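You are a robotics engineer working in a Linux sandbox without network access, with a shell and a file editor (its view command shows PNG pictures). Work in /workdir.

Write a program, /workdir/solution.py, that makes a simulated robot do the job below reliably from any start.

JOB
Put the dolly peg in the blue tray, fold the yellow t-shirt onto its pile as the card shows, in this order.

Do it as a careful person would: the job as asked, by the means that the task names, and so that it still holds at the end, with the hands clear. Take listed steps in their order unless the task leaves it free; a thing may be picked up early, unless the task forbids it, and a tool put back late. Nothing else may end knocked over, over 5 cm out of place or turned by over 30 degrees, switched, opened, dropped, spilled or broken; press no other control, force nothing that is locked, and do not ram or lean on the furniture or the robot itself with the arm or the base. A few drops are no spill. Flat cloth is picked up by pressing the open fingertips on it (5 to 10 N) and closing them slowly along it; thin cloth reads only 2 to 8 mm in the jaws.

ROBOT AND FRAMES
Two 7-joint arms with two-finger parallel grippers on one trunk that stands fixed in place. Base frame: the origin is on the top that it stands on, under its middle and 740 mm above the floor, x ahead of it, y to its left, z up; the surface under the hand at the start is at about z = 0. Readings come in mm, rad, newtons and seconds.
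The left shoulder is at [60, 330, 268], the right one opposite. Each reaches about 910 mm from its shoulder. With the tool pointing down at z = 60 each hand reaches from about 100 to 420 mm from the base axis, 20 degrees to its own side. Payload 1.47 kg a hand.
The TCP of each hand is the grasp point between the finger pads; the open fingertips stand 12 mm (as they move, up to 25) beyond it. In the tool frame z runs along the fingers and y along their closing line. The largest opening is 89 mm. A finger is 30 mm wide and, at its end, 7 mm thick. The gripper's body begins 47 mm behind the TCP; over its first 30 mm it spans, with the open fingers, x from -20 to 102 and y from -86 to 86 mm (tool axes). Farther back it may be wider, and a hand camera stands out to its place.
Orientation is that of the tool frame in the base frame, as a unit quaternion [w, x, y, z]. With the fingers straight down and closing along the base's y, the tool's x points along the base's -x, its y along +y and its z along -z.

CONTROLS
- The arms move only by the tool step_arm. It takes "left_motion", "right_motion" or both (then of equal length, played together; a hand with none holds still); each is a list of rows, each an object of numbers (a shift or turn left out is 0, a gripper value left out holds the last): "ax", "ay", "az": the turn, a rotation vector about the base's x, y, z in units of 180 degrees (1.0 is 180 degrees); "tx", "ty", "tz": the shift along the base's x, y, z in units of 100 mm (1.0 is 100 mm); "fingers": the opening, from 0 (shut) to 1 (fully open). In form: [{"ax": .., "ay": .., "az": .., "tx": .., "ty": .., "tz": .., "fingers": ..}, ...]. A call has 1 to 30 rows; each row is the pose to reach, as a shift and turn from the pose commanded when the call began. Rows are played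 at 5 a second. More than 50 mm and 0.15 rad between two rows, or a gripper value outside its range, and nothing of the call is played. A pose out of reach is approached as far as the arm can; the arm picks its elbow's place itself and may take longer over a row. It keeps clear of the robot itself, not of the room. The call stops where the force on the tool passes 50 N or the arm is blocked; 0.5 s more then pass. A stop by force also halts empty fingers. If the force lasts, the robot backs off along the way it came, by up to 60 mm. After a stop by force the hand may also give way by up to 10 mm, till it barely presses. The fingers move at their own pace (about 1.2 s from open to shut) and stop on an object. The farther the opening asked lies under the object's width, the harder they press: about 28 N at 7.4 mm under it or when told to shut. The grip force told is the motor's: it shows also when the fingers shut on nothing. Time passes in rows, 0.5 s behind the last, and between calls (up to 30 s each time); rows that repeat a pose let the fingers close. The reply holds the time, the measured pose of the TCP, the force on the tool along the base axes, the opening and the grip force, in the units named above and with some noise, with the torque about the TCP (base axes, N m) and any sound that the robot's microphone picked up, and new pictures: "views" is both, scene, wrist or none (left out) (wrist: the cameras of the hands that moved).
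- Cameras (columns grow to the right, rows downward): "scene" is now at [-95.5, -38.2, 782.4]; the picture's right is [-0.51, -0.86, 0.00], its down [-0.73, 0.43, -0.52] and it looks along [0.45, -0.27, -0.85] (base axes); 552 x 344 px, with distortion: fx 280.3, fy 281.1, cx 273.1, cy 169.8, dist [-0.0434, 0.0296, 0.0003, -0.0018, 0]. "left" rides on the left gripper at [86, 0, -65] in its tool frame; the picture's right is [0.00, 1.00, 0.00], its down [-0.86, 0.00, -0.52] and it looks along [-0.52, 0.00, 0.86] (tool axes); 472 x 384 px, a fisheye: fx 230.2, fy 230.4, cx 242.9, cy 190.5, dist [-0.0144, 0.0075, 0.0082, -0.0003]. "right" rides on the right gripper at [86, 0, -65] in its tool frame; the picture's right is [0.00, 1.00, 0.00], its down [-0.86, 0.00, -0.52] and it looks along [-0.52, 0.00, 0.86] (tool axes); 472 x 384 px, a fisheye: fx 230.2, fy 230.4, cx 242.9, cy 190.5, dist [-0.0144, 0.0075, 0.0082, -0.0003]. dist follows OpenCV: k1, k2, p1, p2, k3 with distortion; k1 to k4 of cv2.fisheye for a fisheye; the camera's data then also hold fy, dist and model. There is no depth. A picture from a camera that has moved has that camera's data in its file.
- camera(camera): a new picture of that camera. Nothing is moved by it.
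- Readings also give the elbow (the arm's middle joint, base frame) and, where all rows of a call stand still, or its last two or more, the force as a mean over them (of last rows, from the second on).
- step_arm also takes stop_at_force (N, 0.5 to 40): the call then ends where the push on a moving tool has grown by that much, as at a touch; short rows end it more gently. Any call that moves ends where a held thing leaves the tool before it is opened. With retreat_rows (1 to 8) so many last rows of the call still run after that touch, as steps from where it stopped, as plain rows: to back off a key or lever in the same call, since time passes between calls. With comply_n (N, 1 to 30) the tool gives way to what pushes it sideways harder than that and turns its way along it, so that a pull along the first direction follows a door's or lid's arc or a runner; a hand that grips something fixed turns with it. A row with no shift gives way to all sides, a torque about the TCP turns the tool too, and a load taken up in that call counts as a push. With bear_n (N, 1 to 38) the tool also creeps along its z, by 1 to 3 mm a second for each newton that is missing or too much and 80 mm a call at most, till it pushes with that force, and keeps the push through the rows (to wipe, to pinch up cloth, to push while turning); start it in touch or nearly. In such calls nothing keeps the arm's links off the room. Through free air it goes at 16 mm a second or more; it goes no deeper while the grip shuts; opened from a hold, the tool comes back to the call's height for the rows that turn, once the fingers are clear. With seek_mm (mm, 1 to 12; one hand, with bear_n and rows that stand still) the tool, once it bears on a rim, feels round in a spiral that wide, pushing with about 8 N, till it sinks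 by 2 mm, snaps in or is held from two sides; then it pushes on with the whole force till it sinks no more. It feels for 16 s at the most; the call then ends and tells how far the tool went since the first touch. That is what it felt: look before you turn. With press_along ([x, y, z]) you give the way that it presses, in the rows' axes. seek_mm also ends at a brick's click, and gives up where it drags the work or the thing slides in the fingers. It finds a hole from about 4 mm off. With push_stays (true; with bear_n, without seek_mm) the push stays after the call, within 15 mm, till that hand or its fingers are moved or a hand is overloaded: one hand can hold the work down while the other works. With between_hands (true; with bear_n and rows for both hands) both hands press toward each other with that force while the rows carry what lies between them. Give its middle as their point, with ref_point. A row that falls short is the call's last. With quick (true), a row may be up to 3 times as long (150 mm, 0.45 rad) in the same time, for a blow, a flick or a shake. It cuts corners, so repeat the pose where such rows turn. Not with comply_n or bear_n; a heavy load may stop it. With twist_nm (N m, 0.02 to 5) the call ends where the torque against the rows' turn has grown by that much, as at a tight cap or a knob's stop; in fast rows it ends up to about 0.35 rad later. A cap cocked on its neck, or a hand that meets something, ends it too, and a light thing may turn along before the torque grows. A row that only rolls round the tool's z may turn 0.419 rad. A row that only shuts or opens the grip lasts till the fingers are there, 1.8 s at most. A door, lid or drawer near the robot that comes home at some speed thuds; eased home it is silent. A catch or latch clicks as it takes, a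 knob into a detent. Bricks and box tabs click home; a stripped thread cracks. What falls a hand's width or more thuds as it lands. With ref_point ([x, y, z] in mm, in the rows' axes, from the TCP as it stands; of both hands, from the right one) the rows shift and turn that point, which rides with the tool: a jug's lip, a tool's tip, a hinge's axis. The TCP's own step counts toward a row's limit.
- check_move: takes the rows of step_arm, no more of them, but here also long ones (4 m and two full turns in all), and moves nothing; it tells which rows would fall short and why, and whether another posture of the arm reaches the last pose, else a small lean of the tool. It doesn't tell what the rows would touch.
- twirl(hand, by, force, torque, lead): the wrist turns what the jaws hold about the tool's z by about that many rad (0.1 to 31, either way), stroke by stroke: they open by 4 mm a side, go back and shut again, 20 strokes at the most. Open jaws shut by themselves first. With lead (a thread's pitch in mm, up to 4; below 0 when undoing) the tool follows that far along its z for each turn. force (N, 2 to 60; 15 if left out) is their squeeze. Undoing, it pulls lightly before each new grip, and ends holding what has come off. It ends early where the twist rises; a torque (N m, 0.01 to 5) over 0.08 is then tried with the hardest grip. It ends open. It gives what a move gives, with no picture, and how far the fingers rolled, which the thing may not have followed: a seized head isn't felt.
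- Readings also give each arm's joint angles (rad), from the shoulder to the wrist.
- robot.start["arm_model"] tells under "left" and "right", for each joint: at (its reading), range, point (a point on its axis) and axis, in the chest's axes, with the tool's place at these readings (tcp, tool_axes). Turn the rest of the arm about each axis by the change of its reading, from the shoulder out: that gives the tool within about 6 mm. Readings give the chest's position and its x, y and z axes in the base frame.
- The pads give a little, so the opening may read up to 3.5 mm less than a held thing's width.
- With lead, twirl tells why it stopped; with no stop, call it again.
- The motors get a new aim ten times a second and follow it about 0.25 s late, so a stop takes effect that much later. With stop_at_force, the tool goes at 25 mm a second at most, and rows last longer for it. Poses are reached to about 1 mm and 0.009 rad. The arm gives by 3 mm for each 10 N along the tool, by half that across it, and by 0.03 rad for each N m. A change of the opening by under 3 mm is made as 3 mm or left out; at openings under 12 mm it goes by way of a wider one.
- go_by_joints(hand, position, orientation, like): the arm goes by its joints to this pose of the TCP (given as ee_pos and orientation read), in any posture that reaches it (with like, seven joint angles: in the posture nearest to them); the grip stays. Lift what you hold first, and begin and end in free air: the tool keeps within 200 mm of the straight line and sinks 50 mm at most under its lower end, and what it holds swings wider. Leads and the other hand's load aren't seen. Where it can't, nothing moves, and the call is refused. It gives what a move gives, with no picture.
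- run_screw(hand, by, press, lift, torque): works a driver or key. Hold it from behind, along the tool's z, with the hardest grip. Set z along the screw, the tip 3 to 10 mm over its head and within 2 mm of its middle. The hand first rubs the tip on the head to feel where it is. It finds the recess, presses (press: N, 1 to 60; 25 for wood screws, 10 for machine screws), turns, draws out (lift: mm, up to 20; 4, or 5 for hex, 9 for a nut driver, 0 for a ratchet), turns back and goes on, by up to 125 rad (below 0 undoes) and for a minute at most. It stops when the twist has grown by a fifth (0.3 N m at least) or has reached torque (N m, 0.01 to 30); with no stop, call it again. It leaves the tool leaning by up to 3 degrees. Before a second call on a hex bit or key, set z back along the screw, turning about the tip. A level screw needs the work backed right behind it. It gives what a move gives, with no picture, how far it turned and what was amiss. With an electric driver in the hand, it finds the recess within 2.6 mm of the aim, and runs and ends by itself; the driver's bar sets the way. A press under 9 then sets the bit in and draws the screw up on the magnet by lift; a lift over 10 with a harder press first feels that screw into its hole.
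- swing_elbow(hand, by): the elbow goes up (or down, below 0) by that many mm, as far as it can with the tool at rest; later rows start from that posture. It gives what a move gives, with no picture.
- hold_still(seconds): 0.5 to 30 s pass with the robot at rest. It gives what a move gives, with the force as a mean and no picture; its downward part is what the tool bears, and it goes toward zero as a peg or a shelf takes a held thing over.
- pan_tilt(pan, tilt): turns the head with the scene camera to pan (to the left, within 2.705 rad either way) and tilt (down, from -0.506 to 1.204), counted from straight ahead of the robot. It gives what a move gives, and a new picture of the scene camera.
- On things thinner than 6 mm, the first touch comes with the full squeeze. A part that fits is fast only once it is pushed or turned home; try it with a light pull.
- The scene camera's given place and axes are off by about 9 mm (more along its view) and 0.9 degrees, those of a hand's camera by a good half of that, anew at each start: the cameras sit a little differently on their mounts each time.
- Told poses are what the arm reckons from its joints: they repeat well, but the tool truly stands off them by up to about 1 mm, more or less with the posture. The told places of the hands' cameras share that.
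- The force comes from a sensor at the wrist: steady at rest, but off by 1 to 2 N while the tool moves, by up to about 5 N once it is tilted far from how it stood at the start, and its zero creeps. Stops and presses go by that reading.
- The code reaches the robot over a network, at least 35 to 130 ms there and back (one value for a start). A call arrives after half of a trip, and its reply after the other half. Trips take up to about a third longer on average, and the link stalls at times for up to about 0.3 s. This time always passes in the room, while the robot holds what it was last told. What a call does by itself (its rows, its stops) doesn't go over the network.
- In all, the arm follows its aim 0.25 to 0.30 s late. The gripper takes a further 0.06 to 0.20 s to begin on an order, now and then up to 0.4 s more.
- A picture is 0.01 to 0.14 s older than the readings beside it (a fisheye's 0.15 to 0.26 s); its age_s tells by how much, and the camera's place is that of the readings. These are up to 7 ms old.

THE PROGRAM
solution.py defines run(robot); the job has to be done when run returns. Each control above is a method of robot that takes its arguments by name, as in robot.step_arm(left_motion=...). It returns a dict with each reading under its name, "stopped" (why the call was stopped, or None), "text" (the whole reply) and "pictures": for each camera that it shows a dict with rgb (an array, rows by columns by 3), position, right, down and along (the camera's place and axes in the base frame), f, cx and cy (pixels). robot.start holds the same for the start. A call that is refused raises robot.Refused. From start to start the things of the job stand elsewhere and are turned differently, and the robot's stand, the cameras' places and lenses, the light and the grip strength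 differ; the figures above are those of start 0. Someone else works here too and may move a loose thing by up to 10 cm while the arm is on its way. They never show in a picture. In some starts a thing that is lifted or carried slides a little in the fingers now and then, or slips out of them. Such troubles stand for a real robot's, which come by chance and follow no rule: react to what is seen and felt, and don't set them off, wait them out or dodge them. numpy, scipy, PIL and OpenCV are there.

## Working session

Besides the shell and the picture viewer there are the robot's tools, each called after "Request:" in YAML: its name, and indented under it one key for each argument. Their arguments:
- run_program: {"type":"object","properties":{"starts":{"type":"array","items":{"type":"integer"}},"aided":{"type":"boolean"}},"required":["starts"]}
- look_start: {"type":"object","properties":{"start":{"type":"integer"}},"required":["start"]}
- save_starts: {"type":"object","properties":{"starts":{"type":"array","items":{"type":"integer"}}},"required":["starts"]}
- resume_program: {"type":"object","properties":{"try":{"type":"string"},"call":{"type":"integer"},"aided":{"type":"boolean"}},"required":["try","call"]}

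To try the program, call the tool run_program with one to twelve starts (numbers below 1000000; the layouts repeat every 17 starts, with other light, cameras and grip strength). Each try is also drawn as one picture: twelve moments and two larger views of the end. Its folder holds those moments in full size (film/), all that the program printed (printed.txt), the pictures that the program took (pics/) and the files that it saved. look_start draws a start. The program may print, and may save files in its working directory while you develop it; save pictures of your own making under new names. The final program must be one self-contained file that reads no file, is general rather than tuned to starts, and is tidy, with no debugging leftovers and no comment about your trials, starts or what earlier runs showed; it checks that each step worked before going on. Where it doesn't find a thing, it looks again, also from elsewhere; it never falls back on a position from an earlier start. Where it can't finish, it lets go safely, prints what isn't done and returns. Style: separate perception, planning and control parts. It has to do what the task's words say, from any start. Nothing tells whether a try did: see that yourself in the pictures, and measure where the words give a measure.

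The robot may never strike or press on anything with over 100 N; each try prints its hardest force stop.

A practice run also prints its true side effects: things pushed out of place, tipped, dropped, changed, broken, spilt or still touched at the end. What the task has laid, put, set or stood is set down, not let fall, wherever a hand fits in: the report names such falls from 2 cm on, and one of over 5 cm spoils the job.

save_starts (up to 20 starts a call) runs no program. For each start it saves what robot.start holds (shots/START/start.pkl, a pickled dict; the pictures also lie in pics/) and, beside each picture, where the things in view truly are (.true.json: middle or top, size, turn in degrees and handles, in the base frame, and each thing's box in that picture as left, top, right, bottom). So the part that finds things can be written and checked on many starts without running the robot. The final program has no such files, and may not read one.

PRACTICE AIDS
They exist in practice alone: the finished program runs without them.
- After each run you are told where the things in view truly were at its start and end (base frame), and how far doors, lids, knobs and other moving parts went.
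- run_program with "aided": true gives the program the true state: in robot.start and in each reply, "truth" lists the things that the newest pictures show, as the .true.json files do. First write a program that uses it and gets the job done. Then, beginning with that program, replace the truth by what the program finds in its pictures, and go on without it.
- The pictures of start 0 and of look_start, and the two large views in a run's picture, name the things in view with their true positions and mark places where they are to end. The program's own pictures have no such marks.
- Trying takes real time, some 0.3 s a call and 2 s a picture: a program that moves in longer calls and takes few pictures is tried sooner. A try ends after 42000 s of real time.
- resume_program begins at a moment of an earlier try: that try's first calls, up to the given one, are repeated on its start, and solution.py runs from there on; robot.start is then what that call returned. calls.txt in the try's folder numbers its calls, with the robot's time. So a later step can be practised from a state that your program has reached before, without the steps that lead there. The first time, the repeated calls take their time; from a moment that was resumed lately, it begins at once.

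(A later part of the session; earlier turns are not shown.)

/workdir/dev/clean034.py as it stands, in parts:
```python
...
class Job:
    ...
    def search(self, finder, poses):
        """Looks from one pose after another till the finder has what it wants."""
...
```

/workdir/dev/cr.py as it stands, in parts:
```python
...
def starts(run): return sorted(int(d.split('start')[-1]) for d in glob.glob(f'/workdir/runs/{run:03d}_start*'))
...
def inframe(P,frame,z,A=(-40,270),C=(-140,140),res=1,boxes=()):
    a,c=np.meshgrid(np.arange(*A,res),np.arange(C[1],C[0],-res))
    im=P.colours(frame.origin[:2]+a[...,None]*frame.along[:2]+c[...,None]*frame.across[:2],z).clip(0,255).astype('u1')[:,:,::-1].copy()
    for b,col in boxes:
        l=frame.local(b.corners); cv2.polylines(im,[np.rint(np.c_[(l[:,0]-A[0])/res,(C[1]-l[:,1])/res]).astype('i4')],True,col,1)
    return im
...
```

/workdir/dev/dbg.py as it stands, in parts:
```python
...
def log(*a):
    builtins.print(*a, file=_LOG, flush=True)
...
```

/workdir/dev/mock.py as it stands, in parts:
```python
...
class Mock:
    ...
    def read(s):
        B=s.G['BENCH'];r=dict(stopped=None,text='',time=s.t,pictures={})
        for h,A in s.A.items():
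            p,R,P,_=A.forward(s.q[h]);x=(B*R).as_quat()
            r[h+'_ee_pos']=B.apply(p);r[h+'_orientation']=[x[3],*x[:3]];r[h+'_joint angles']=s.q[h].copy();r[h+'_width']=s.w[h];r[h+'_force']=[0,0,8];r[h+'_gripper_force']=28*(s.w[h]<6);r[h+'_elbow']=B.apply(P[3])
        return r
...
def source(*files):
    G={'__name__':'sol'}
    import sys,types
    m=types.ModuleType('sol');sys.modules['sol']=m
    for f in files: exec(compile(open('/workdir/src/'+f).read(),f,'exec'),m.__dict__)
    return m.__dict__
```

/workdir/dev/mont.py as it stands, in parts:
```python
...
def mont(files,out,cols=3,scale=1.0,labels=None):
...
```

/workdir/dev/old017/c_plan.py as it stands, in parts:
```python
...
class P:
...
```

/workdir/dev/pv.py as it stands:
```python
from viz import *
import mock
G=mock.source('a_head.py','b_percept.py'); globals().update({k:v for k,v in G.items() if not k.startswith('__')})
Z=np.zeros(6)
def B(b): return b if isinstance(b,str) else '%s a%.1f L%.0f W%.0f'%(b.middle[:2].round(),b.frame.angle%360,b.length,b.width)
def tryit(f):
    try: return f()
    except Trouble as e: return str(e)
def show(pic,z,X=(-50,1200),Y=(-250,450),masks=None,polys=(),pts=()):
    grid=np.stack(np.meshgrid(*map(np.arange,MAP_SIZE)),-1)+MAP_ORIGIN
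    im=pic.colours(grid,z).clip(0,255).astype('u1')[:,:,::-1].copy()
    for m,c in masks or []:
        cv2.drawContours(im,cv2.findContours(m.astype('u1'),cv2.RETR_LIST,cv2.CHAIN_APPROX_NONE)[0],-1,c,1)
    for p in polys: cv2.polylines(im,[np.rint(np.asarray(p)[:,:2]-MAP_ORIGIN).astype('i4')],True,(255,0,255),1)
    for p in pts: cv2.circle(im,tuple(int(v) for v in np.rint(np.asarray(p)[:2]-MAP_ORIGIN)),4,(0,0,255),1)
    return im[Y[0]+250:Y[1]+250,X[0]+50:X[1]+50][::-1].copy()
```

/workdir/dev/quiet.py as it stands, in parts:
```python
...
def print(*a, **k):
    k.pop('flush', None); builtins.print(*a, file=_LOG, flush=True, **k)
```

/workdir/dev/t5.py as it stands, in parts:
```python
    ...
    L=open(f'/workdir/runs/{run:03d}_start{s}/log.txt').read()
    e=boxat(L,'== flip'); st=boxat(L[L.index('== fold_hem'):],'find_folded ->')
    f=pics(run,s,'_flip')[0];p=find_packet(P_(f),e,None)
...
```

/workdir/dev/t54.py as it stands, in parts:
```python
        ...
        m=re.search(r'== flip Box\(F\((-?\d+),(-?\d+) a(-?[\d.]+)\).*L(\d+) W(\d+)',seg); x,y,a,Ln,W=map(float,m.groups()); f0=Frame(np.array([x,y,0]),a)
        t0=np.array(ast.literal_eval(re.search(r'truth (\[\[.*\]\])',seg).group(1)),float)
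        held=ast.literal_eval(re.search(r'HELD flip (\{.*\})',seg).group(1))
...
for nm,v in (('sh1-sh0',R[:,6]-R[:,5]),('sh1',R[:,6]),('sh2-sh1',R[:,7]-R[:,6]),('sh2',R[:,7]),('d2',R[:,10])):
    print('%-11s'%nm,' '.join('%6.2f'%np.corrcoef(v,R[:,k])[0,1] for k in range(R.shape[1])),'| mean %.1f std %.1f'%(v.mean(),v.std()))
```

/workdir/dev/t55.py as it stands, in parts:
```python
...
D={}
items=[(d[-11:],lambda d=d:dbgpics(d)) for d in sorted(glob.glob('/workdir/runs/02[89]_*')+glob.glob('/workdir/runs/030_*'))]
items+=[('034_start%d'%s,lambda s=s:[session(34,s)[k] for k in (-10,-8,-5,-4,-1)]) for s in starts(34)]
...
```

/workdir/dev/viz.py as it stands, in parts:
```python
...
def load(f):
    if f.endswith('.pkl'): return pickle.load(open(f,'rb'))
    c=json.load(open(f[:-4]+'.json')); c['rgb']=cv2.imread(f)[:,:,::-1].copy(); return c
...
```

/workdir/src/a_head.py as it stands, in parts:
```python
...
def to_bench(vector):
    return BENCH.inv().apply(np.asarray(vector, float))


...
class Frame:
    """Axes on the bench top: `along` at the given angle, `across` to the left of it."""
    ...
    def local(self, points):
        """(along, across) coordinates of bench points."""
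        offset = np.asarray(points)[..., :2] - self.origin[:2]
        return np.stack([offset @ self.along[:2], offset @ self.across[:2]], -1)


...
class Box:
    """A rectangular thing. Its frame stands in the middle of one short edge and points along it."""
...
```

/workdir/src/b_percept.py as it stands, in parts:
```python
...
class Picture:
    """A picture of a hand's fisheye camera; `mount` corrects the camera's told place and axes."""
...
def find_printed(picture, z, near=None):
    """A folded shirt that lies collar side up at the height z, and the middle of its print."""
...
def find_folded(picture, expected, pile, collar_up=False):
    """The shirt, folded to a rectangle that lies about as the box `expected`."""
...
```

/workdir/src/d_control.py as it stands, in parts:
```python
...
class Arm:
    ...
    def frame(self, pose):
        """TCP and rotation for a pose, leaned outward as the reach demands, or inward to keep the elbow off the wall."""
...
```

```bash
cd /workdir/dev; export PYTHONPATH=.:$PYTHONPATH; cat /workdir/runs/035_*/printed.txt
cat > t61.py <<'E'
from cr import *
import mock,sys,ast
GG=mock.source("a_head.py","b_percept.py","c_plan.py")
run=int(sys.argv[1]); ims={k:[] for k in 'pfe'}; lab=[]; rows=[]
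for s in starts(run):
    d=f'/workdir/runs/{run:03d}_start{s}'; fs=sorted(glob.glob(d+'/*.pkl')); L=open(d+'/log.txt').read()
    def get(n,k=-1):
        x=pickle.load(open([f for f in fs if n in f][k],'rb')); return Picture(x,x['mount'])
    ps,pp,ppile,pf,pe=get('see_strip'),get('see_packet'),get('see_flipped',-2),get('see_flipped'),get('see_stacked')
    pile,mark=find_printed(ppile,37,np.array([950.,150,0]))
    st=find_folded(ps,Box(Frame(np.array([330.,165,0]),-14),447,184,6),pile)
    pk=find_folded(pp,Box(Frame(np.array([390.,140,0]),st.frame.angle),219,178,14),pile)
    f=find_folded(pf,GG["plan_flip_goal"](pk,pile),pile,collar_up=True)
    tr=lambda P:(lambda t:to_bench(t['own_corners']+[t['neck']]))([t for t in P.shot['truth'] if t['name']=='yellow t-shirt'][0])
    l0=pk.frame.local(tr(pp))*[1,-1]; l1=f.frame.local(tr(pf)); l2=pile.frame.local(tr(pe))
    sh=lambda l:((l[0,1]+l[1,1])/2-l[4,1]); hem=lambda l:l[4,0]-(l[0,0]+l[1,0])/2
    v=re.search(r'variant (\d)',L).group(1)
    hf=ast.literal_eval(re.search(r'HELD flip (\{.*\})',L).group(1)); hs=ast.literal_eval(re.search(r'HELD stack (\{.*\})',L).group(1))
    r=[int(v),st.width,pk.length,pk.width,pk.bulge,hf['left'],hf['right'],f.length,f.width,f.bulge,hs['right'],sh(l0),sh(l1),sh(l2),sh(l1)-sh(l0),sh(l2)-sh(l1),hem(l0),hem(l1),hem(l2)]
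    rows.append(r); print('%4d'%s,' '.join('%5.1f'%x for x in r)); lab.append(f'{s} v{v}')
    ims['p'].append(inframe(pp,pk.frame,14,A=(-50,270),C=(-140,140),res=0.8,boxes=[(pk,(0,0,255))]))
    ims['f'].append(inframe(pf,f.frame,14,A=(-50,270),C=(-140,140),res=0.8,boxes=[(f,(0,0,255))]))
    ims['e'].append(inframe(pe,pile.frame,52,A=(-50,270),C=(-140,140),res=0.8,boxes=[(pile,(0,0,255))]))
R=np.array(rows); print('    ',' '.join('%5s'%n for n in 'v sW pL pW pb hl hr fL fW fb hs sh0 sh1 sh2 dF dG hem0 hem1 hem2'.split()))
print('mean',' '.join('%5.1f'%x for x in R.mean(0))); print('std ',' '.join('%5.1f'%x for x in R.std(0)))
mont(ims['e'],'m1.png',4,1,lab); mont(ims['f'],'m2.png',4,1,lab); mont(ims['p'],'m3.png',4,1,lab)
E
python t61.py 35; python meas.py 35
```

```text
  93   0.0 165.7 225.9 182.8  -6.7   6.7   6.7 222.9 184.8  17.1   7.0 -12.8   2.7  -8.7  15.5 -11.4 -18.2   0.8   3.5
  94   1.0 168.9 218.2 182.8   2.1   6.7   7.0 225.4 196.0  30.1   8.1  12.3  33.0  18.1  20.7 -14.9  -8.2  21.8  22.0
  96   2.0 160.9 220.1 180.6   2.3   6.5   6.8 221.9 186.5  20.5   7.2  29.5  42.5  25.3  13.0 -17.2 -14.2   6.5  11.2
  97   0.0 159.7 223.0 180.9  -8.1   6.7   6.4 234.8 182.3  17.9   7.3   7.9  35.8  19.7  27.9 -16.1  11.4  40.6  43.5
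  99   2.0 164.0 219.5 179.1   3.9   6.8   5.9 223.0 178.7  11.5   6.8  17.2  16.4   2.0  -0.8 -14.4  -7.0  29.8  34.8
 101   0.0 164.9 217.1 178.2  -5.5   7.1   7.1 220.6 188.3  17.0   7.1  -2.7  18.6   6.5  21.3 -12.1  -4.1  23.5  22.6
 102   1.0 166.2 217.4 184.9   4.7   7.0   6.6 224.8 193.4  29.8   6.6  29.5  60.1  41.3  30.6 -18.8  -7.4  12.6  14.5
 106   0.0 167.1 222.9 186.0  -0.4   8.1   7.1 220.0 188.0  22.8   7.1  14.0  30.7  14.6  16.7 -16.1 -18.0   1.7   7.2
 107   1.0 169.1 226.4 184.4  -7.3   7.0   6.7 230.1 183.9  13.0   7.7  -5.6   9.2   1.6  14.8  -7.6  20.0  44.9  46.1
 108   1.0 164.3 227.9 179.6  -0.9   7.0   6.6 233.5 199.4  27.3   8.6  -2.8  12.8   1.8  15.6 -11.0  20.4  48.5  50.1
 112   2.0 167.1 223.0 179.5  -8.1   7.7   7.7 220.4 176.5   0.8   7.1 -13.6 -11.0 -22.1   2.6 -11.0 -23.7   4.8   8.8
 120   2.0 172.3 214.9 191.3   0.9   7.6   6.3 227.8 190.2  16.5   6.3   5.7  31.1  26.0  25.4  -5.1  -5.3  16.6  22.6
         v    sW    pL    pW    pb    hl    hr    fL    fW    fb    hs   sh0   sh1   sh2    dF    dG  hem0  hem1  hem2
mean   1.0 165.9 221.3 182.5  -1.9   7.1   6.7 225.4 187.3  18.7   7.2   6.5  23.5  10.5  17.0 -13.0  -4.5  21.0  23.9
std    0.8   3.3   3.9   3.6   4.7   0.5   0.4   4.9   6.5   8.0   0.6  14.0  18.4  16.4   8.9   3.9  13.9  16.2  15.4
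35_start101       188      202      237        4       10        3        7        4       -3        9
35_start102       195      210      232       10        4       -3       -1       21        2        5
35_start106       193      209      227       13        4       -4        8       11       -2        7
35_start107       187      195      243        5        5        2        5        1        5        9
35_start108       201      223      244       13        9       -3       10       23       12        9
35_start112       188      203      229        7        9       -1        9        6       -4        5
35_start120       195      212      245        9        8        3       13       10        1       10
035_start93       190      211      231       11       11        1       10       13       -2        4
035_start94       197      219      234       10       12       -0        9       21       -2        7
035_start96       188      205      232        9        8       -3        6        9       -4        9
035_start97       185      203      248       11        6        3        8        6        5        9
035_start99       192      214      229       10       12        2       15        9       -6        9
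                    W     Wmax        L      far     near      ang    e_far   e_near   e_fold e_collar
mean            191.6    208.9    235.9      9.3      8.2      0.2      8.3     11.3      0.2      7.6
std               4.6      7.3      6.9      2.7      2.8      2.6      3.8      6.9      4.9      1.9
```

View /workdir/dev/m1.png

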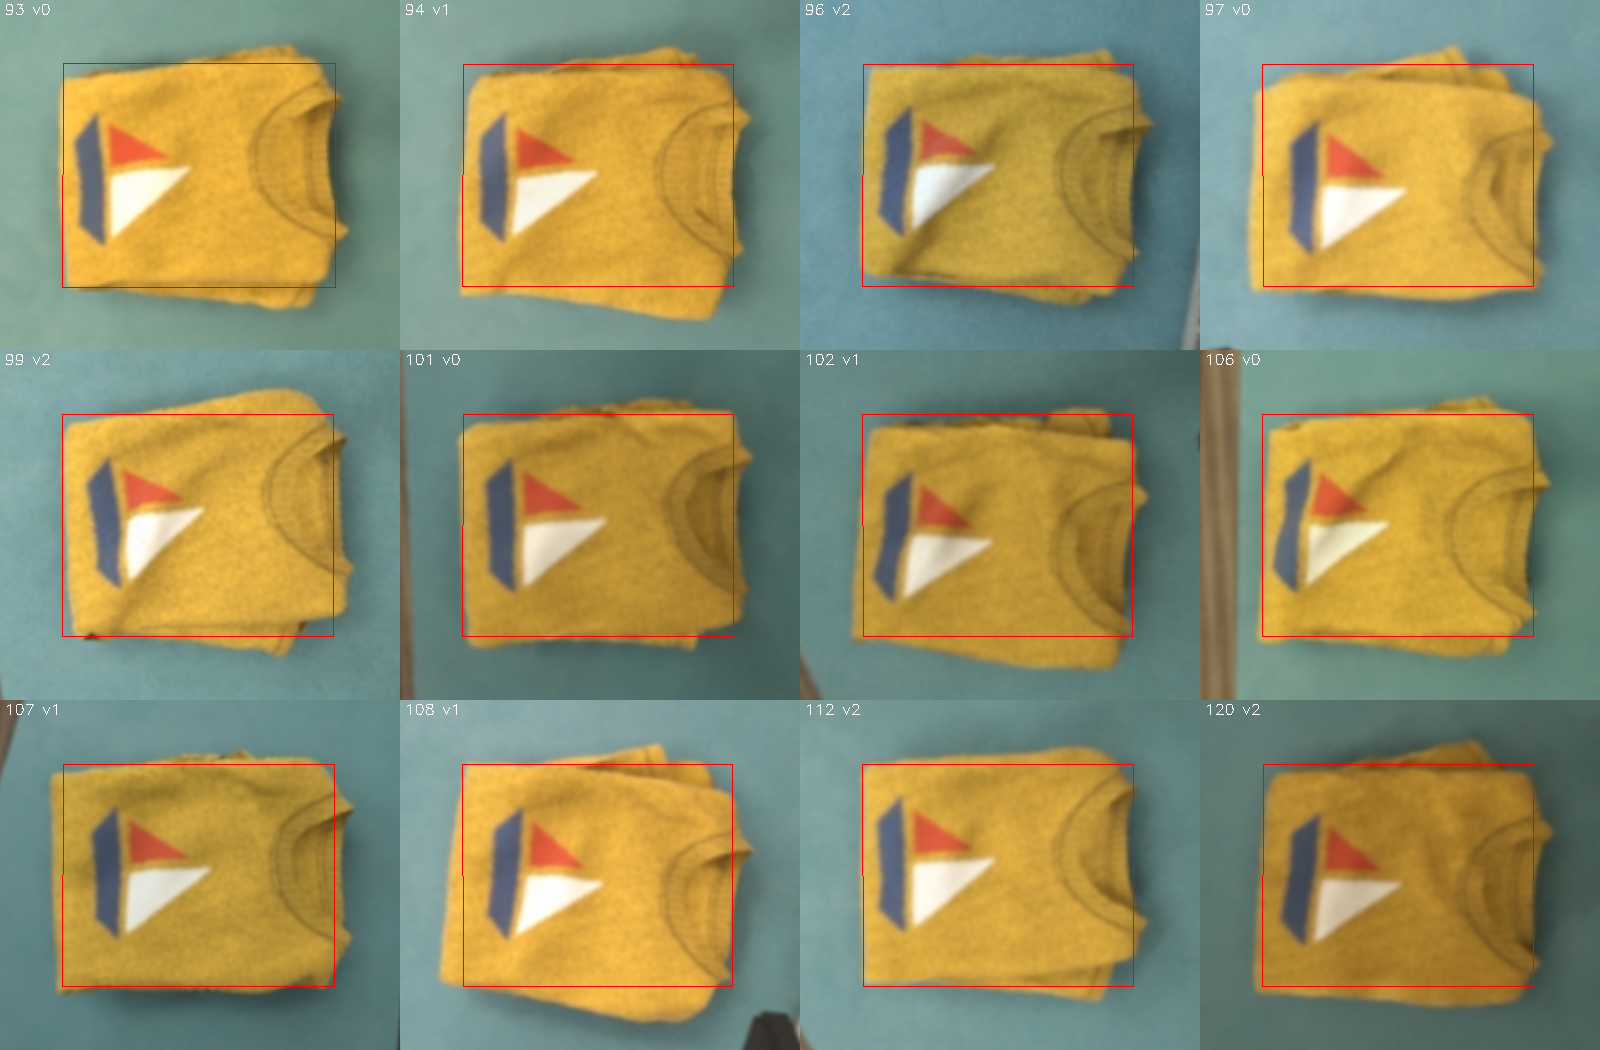

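View /workdir/dev/m2.png

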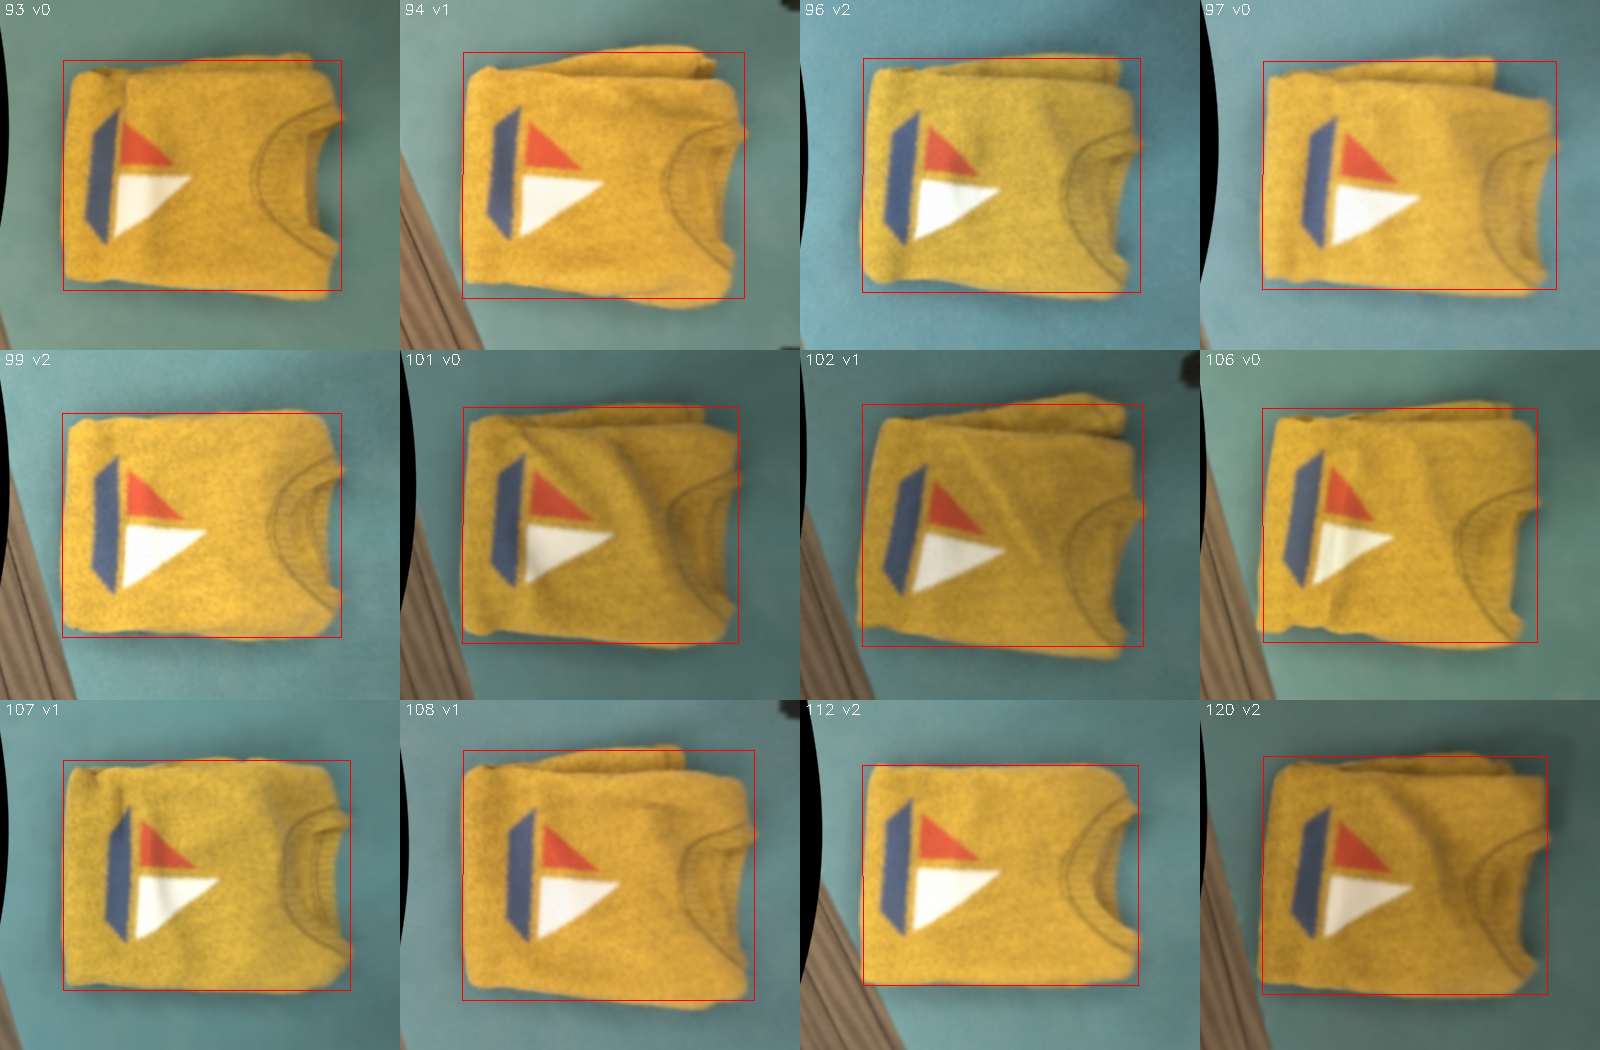

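View /workdir/dev/m3.png

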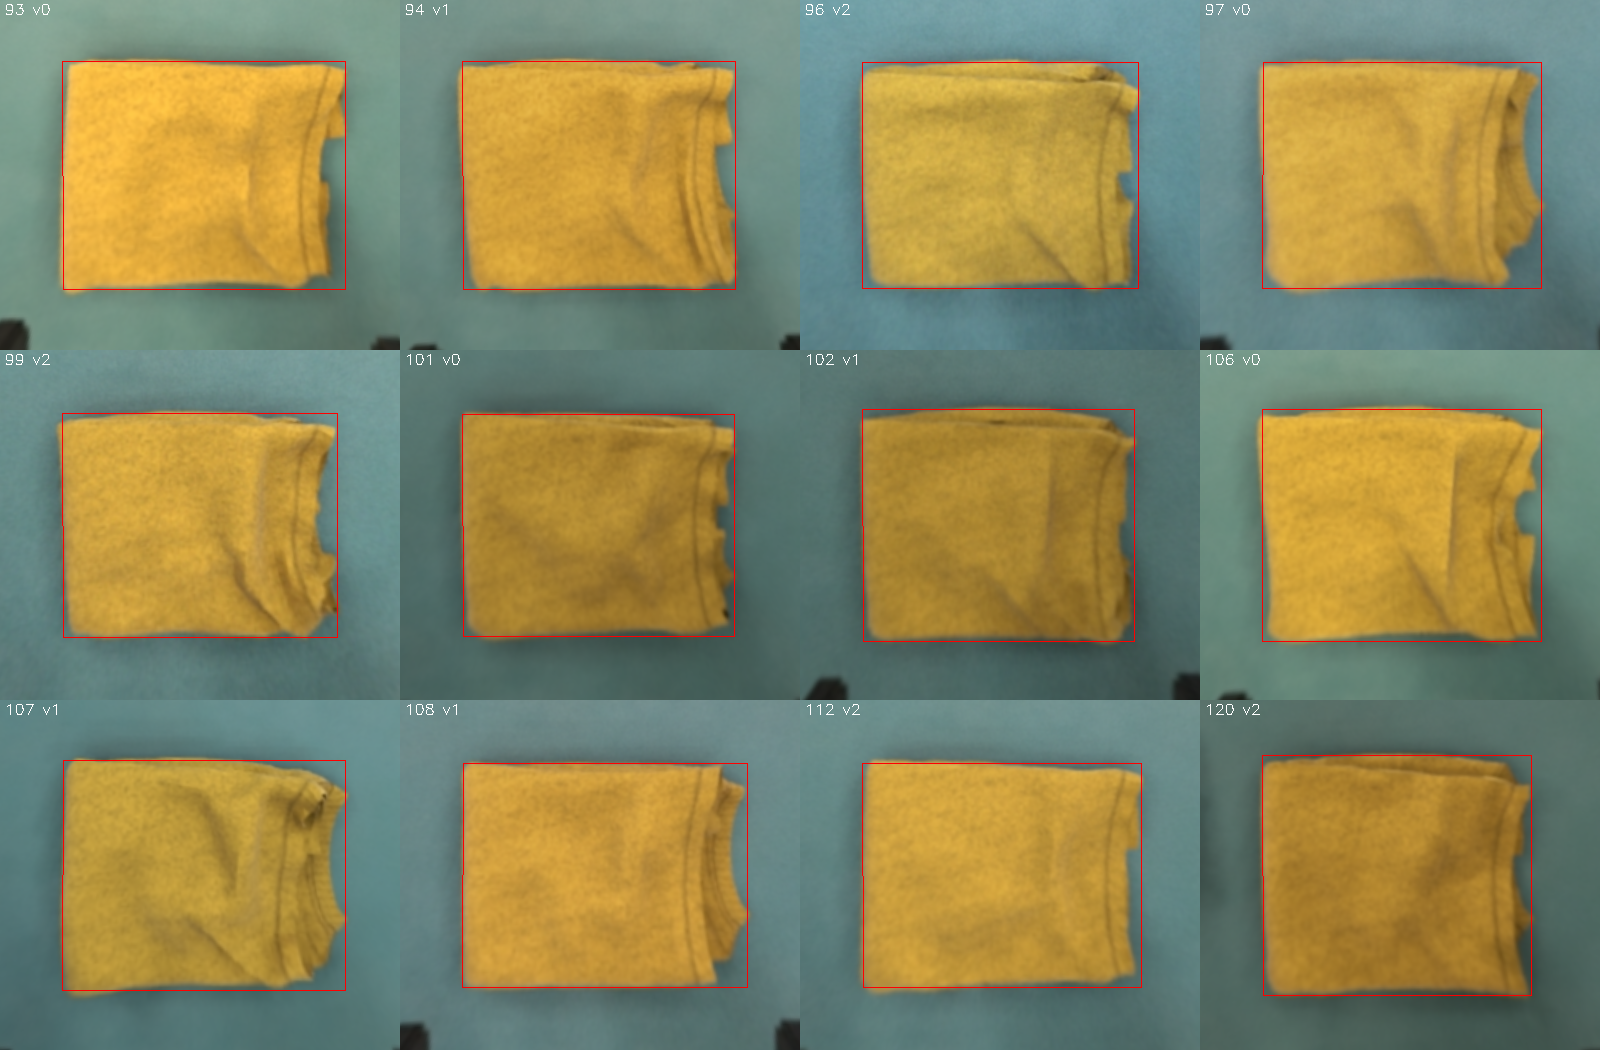

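```bash
cd /workdir/dev; export PYTHONPATH=.:$PYTHONPATH
cat > t62.py <<'E'
from pv import *
import re,pickle,glob,ast
rows=[]
SH=np.array([-191.,276.])
def fr(m): x,y,a=map(float,m.groups()[:3]); return Frame(np.array([x,y,0]),a)
def tr(seg,k=0): return np.array(ast.literal_eval(re.findall(r'truth (\[\[.*\]\])',seg)[k]),float)
for d in sorted(glob.glob('/workdir/runs/02[89]_*')+glob.glob('/workdir/runs/03[05]_*')):
    L=open(d+'/log.txt').read()
    try:
        c=L[L.index('== fold_hem'):L.index('== flip')]
        m=re.search(r'== fold_hem Box\(F\((-?\d+),(-?\d+) a(-?[\d.]+)\).*L(\d+) W(\d+)',c); st=fr(m); Ln,W=float(m.group(4)),float(m.group(5))
        t0=st.local(tr(c)); t1=st.local(tr(c,-1))
        held=ast.literal_eval(re.search(r'HELD fold_hem (\{.*\})',c).group(1))
        m=re.search(r'== see_packet Box\(F\((-?\d+),(-?\d+) a(-?[\d.]+)\).*L(\d+)',c); ex=st.local(fr(m).origin)[0]+float(m.group(4))
        nb=c[:c.index('HELD')].count('bear #')
    except Exception as e: print(d,repr(e)); continue
    r=[st.origin[0],st.angle,Ln,W,Ln-ex,t0[4,0],t0[4,1],t1[4,0]-t0[4,0],t1[4,1]-t0[4,1],t1[:2,0].mean()-ex,t1[:2,1].mean(),t0[:2,0].mean(),t0[:2,1].mean(),t1[4,0]-t1[:2,0].mean(),held['left'],held['right'],nb]
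    rows.append(r); print(d[-12:].rjust(12),' '.join('%6.1f'%v for v in r))
names='x0 ang L W draw nA nC dnA dnC hemA hemC h0A h0C hem0 hl hr nb'.split()
R=np.array(rows); print(' '*12,' '.join('%6s'%n for n in names)); print('mean        ',' '.join('%6.1f'%v for v in R.mean(0))); print('std         ',' '.join('%6.1f'%v for v in R.std(0)))
for nm,v in (('hem0',R[:,13]),('dnA+draw',R[:,7]+R[:,4]),('hemA',R[:,9]),('dnC',R[:,8]),('hemC-h0C',R[:,10]+0*R[:,12])):
    print('%-12s'%nm,' '.join('%6.2f'%np.corrcoef(v,R[:,k])[0,1] for k in range(R.shape[1])),'| mean %.1f std %.1f'%(v.mean(),v.std()))
E
python t62.py
```

```text
/028_start21  300.0  -14.1  434.0  172.0  125.5  421.0    2.7 -131.7   -5.2  -16.9   17.1   -2.7    8.6   -2.3    6.0    4.4    2.0
/028_start22  322.0  -14.0  443.0  173.0  154.1  429.5    0.9 -161.5   -1.1  -14.8    1.9    2.4   -3.5   -6.2    6.1    4.8    2.0
/028_start25  304.0  -13.2  440.0  165.0  133.9  425.3    4.2 -143.8  -17.3  -12.1    9.9   -2.6    2.5  -12.6    4.9    5.2    2.0
/028_start31  307.0  -14.6  443.0  172.0  140.5  428.3    2.0 -146.1    9.5  -11.8    0.8    1.0   -5.9   -8.5    6.5    4.8    2.0
/028_start33  290.0  -11.4  443.0  169.0  122.0  429.9   -2.1 -130.6   15.5    2.0    1.9    3.4    0.7  -23.7    4.3    4.1    2.0
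/028_start34  289.0  -12.3  442.0  169.0  121.6  428.2   -1.8 -135.8   -6.1    4.7  -10.0    1.2  -15.1  -32.7    6.8    6.5    2.0
/028_start35  357.0  -13.0  445.0  168.0  192.2  428.4   -1.7 -198.6    6.5   -5.7    3.7    1.9   -3.7  -17.2    5.2    4.3    2.0
/028_start36  320.0  -13.1  439.0  172.0  149.3  427.9    1.0 -157.6  -11.0  -16.8   16.3    1.4    9.6   -2.6    5.0    4.3    2.0
/028_start37  278.0  -11.3  442.0  171.0  109.8  428.5   -6.2 -120.2   14.7   -3.2    7.1    2.4    3.5  -20.7    4.0    3.6    2.0
/028_start40  316.0  -13.9  437.0  166.0  143.7  423.0    5.8 -122.2    2.7  -11.1    2.4   -2.4    1.5   18.6    6.3    3.9    2.0
/028_start41  288.0  -13.2  444.0  166.0  122.4  429.1    1.0 -131.3    8.2   -2.5   -5.3    5.7   -6.9  -21.4    5.9    5.6    2.0
/028_start44  331.0  -12.6  445.0  170.0  166.8  428.1   -3.7 -176.6  -16.9  -15.3   -0.6    2.5  -11.2  -11.4    3.9    4.5    2.0
/029_start38  296.0  -14.4  441.0  169.0  128.1  425.9    2.0 -134.2    7.9   -6.1   -2.8    2.5   -5.6  -15.1    5.9    4.9    2.0
/029_start39  330.0  -14.5  441.0  171.0  161.0  427.4    1.0 -165.9    2.5  -17.5   -4.4    4.3   -4.6   -1.0    6.4    4.4    2.0
/029_start42  303.0  -12.4  440.0  170.0  133.1  424.9    0.2 -139.5    1.1  -18.0    1.6   -1.7   -1.4   -3.5    6.5    3.6    2.0
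/029_start43  304.0  -13.5  442.0  170.0  136.4  429.6    1.3 -140.1    9.6  -19.8    4.8    5.1    0.2    3.7    6.0    3.9    2.0
/029_start45  286.0  -12.5  444.0  166.0  119.6  432.5    3.7 -123.6   12.5  -16.4    3.7    5.6   -2.3    0.8    5.9    3.2    2.0
/029_start46  292.0  -13.6  443.0  169.0  125.5  429.8    5.2 -134.1    5.6  -10.0    2.4    2.7   -0.4  -11.8    7.3    4.3    2.0
/029_start47  286.0  -12.6  436.0  173.0  112.4  422.9    1.3 -120.3    1.8   -5.9   -0.2    1.9    9.7  -15.1    6.4    4.8    2.0
/029_start48  304.0  -14.0  444.0  167.0  138.4  430.3    2.2 -140.7   -6.2  -20.6  -10.4    3.1   -8.5    4.6    3.8    4.5    2.0
/029_start49  302.0  -14.6  442.0  153.0  133.2  432.1   11.3 -145.1    5.6  -15.4   -5.7    5.2  -12.1   -6.4    5.1    4.8    2.0
/029_start53  323.0  -14.1  443.0  172.0  156.1  431.5    2.2 -166.4    1.5  -10.8    4.9    3.2   -4.4  -11.0    6.3    4.0    2.0
/029_start57  301.0  -11.7  440.0  171.0  131.2  428.5   -3.2 -137.5    8.3  -12.8    5.6    3.7    4.3   -5.0    5.1    3.2    2.0
/029_start61  330.0  -14.0  438.0  171.0  158.1  426.1    2.2 -161.0    1.1  -11.3    7.7   -1.0   -2.3   -3.5    4.7    4.4    2.0
/030_start50  298.0  -12.9  439.0  167.0  126.8  427.8    4.6 -138.4    4.2  -17.6    5.9    2.5    2.6   -5.3    4.8    3.7    2.0
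/030_start51  281.0  -11.6  439.0  167.0  109.8  423.3   -8.1 -114.7    2.0  -11.4   -1.6    2.0   -4.7   -9.3    4.9    3.5    2.0
/030_start52  351.0  -13.7  445.0  168.0  185.9  430.5   -1.1 -191.1   11.1  -15.4    9.5    5.1   -1.8   -4.2    6.4    3.6    2.0
/030_start54  278.0  -12.5  447.0  159.0  115.4  432.7    2.7 -123.5    7.4  -14.7   14.4    5.9    5.9   -7.8    4.1    4.8    2.0
/workdir/runs/030_start55 ValueError('substring not found')
/030_start56  304.0  -11.5  445.0  158.0  138.3  430.1   -2.3 -141.2   -8.3  -25.4   -0.9    3.9   -4.3    7.6    3.9    3.9    2.0
/030_start58  281.0  -13.2  445.0  168.0  116.3  430.5   -0.7 -128.9    6.7  -13.5    0.5    4.1    4.5  -13.6    5.9    3.2    2.0
/030_start59  301.0  -13.8  441.0  165.0  132.4  428.6    3.3 -143.6    1.8  -15.2    8.7    3.7    6.0   -8.4    4.8    3.5    2.0
/030_start60  297.0  -12.7  444.0  167.0  130.8  427.5   -0.0 -139.2    3.5  -16.6   14.6    4.9    7.8   -8.3    5.3    4.0    2.0
/030_start65  298.0  -12.9  441.0  166.0  128.8  428.0    3.6 -135.7    5.8  -14.9    7.6    2.8    5.8   -5.1    5.9    3.7    2.0
/030_start74  325.0  -14.1  442.0  162.0  156.0  424.7    0.5 -162.0    8.8  -17.0    4.7   -2.2    0.5   -6.3    5.2    4.4    2.0
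/030_start78  328.0  -12.3  441.0  167.0  158.4  426.8   -0.1 -165.3    7.0   -6.1    8.6    5.2    4.2  -15.0    4.9    4.2    2.0
035_start101  290.0  -11.7  442.0  165.0  122.9  429.7   -3.9 -130.6   -0.5  -15.8   -2.1    5.5   -7.0   -4.1    6.5    4.4    2.0
035_start102  287.0  -12.1  442.0  166.0  118.6  429.1    2.0 -126.7   13.7  -13.6  -13.9    6.3  -15.0   -7.4    6.2    4.3    2.0
035_start106  286.0  -12.7  442.0  167.0  118.4  430.0    2.6 -132.6    6.0   -9.0   -6.5    5.3    1.7  -17.2    6.5    4.3    2.0
035_start107  314.0  -14.0  442.0  169.0  145.8  429.3    1.9 -144.1   -9.1  -31.0   -1.4    6.5   -5.6   20.0    3.8    3.2    2.0
035_start108  307.0  -13.9  442.0  164.0  139.5  432.0    7.0 -141.2   -4.0  -31.5    6.3    6.9    1.2   19.9    3.1    3.1    2.0
035_start112  317.0  -10.8  444.0  167.0  150.7  430.9   -1.3 -170.9   -6.1   -9.6    6.8    5.1    5.1  -23.8    4.8    4.1    2.0
035_start120  343.0  -12.2  442.0  172.0  173.9  429.4   -3.3 -180.4   11.1  -14.2    1.7    3.9    0.8   -4.9    6.1    3.1    2.0
/035_start93  300.0  -12.3  443.0  166.0  133.9  426.2    2.9 -147.9  -11.8  -13.2    4.1   -0.9    1.8  -17.6    4.1    4.8    2.0
/035_start94  300.0  -11.3  444.0  169.0  133.2  430.5   -0.7 -141.6    9.4  -14.3   -4.0    5.9   -9.0   -7.6    4.4    3.7    2.0
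/035_start96  288.0  -13.2  443.0  161.0  121.3  429.4    4.2 -133.7   13.8  -12.8  -11.8    2.4  -10.2  -13.1    5.2    6.0    2.0
/035_start97  276.0  -13.4  446.0  160.0  112.7  435.4    6.1 -118.4   -3.5  -27.7   -5.3    7.9   -5.3   11.5    3.1    3.6    2.0
/035_start99  299.0  -11.3  443.0  164.0  132.2  426.6   -1.4 -137.1    7.3  -14.9  -11.2   10.0   -6.7   -6.5    4.7    3.1    2.0
                 x0    ang      L      W   draw     nA     nC    dnA    dnC   hemA   hemC    h0A    h0C   hem0     hl     hr     nb
mean          304.4  -13.0  442.0  167.2  136.5  428.5    1.1 -143.7    2.7  -13.7    1.9    3.2   -1.5   -7.0    5.3    4.2    2.0
std            19.0    1.0    2.5    4.1   19.0    2.8    3.4   18.9    8.1    7.0    7.2    2.8    6.2   10.7    1.0    0.7    0.0
hem0           0.14  -0.36  -0.11  -0.18   0.13   0.11   0.35   0.09  -0.19  -0.86   0.07   0.14   0.01   1.00  -0.28  -0.51    nan | mean -7.0 std 10.7
dnA+draw       0.21  -0.30  -0.27   0.02   0.18  -0.26   0.14   0.12   0.02  -0.31   0.02  -0.14  -0.02   0.73  -0.01  -0.29    nan | mean -7.2 std 5.7
hemA          -0.09   0.27  -0.11   0.29  -0.10  -0.26  -0.32   0.01   0.33   1.00  -0.08  -0.25  -0.02  -0.86   0.41   0.49    nan | mean -13.7 std 7.0
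dnC           -0.15   0.09   0.12  -0.01  -0.14   0.16  -0.08   0.15   1.00   0.33  -0.16   0.27  -0.04  -0.19   0.32  -0.17    nan | mean 2.7 std 8.1
hemC-h0C       0.25  -0.08  -0.23   0.22   0.22  -0.19   0.00  -0.22  -0.16  -0.08   1.00  -0.33   0.80   0.07  -0.08  -0.24    nan | mean 1.9 std 7.2
numpy/lib/_function_base_impl.py:3065: RuntimeWarning: invalid value encountered in divide
  c /= stddev[:, None]
numpy/lib/_function_base_impl.py:3066: RuntimeWarning: invalid value encountered in divide
  c /= stddev[None, :]
```

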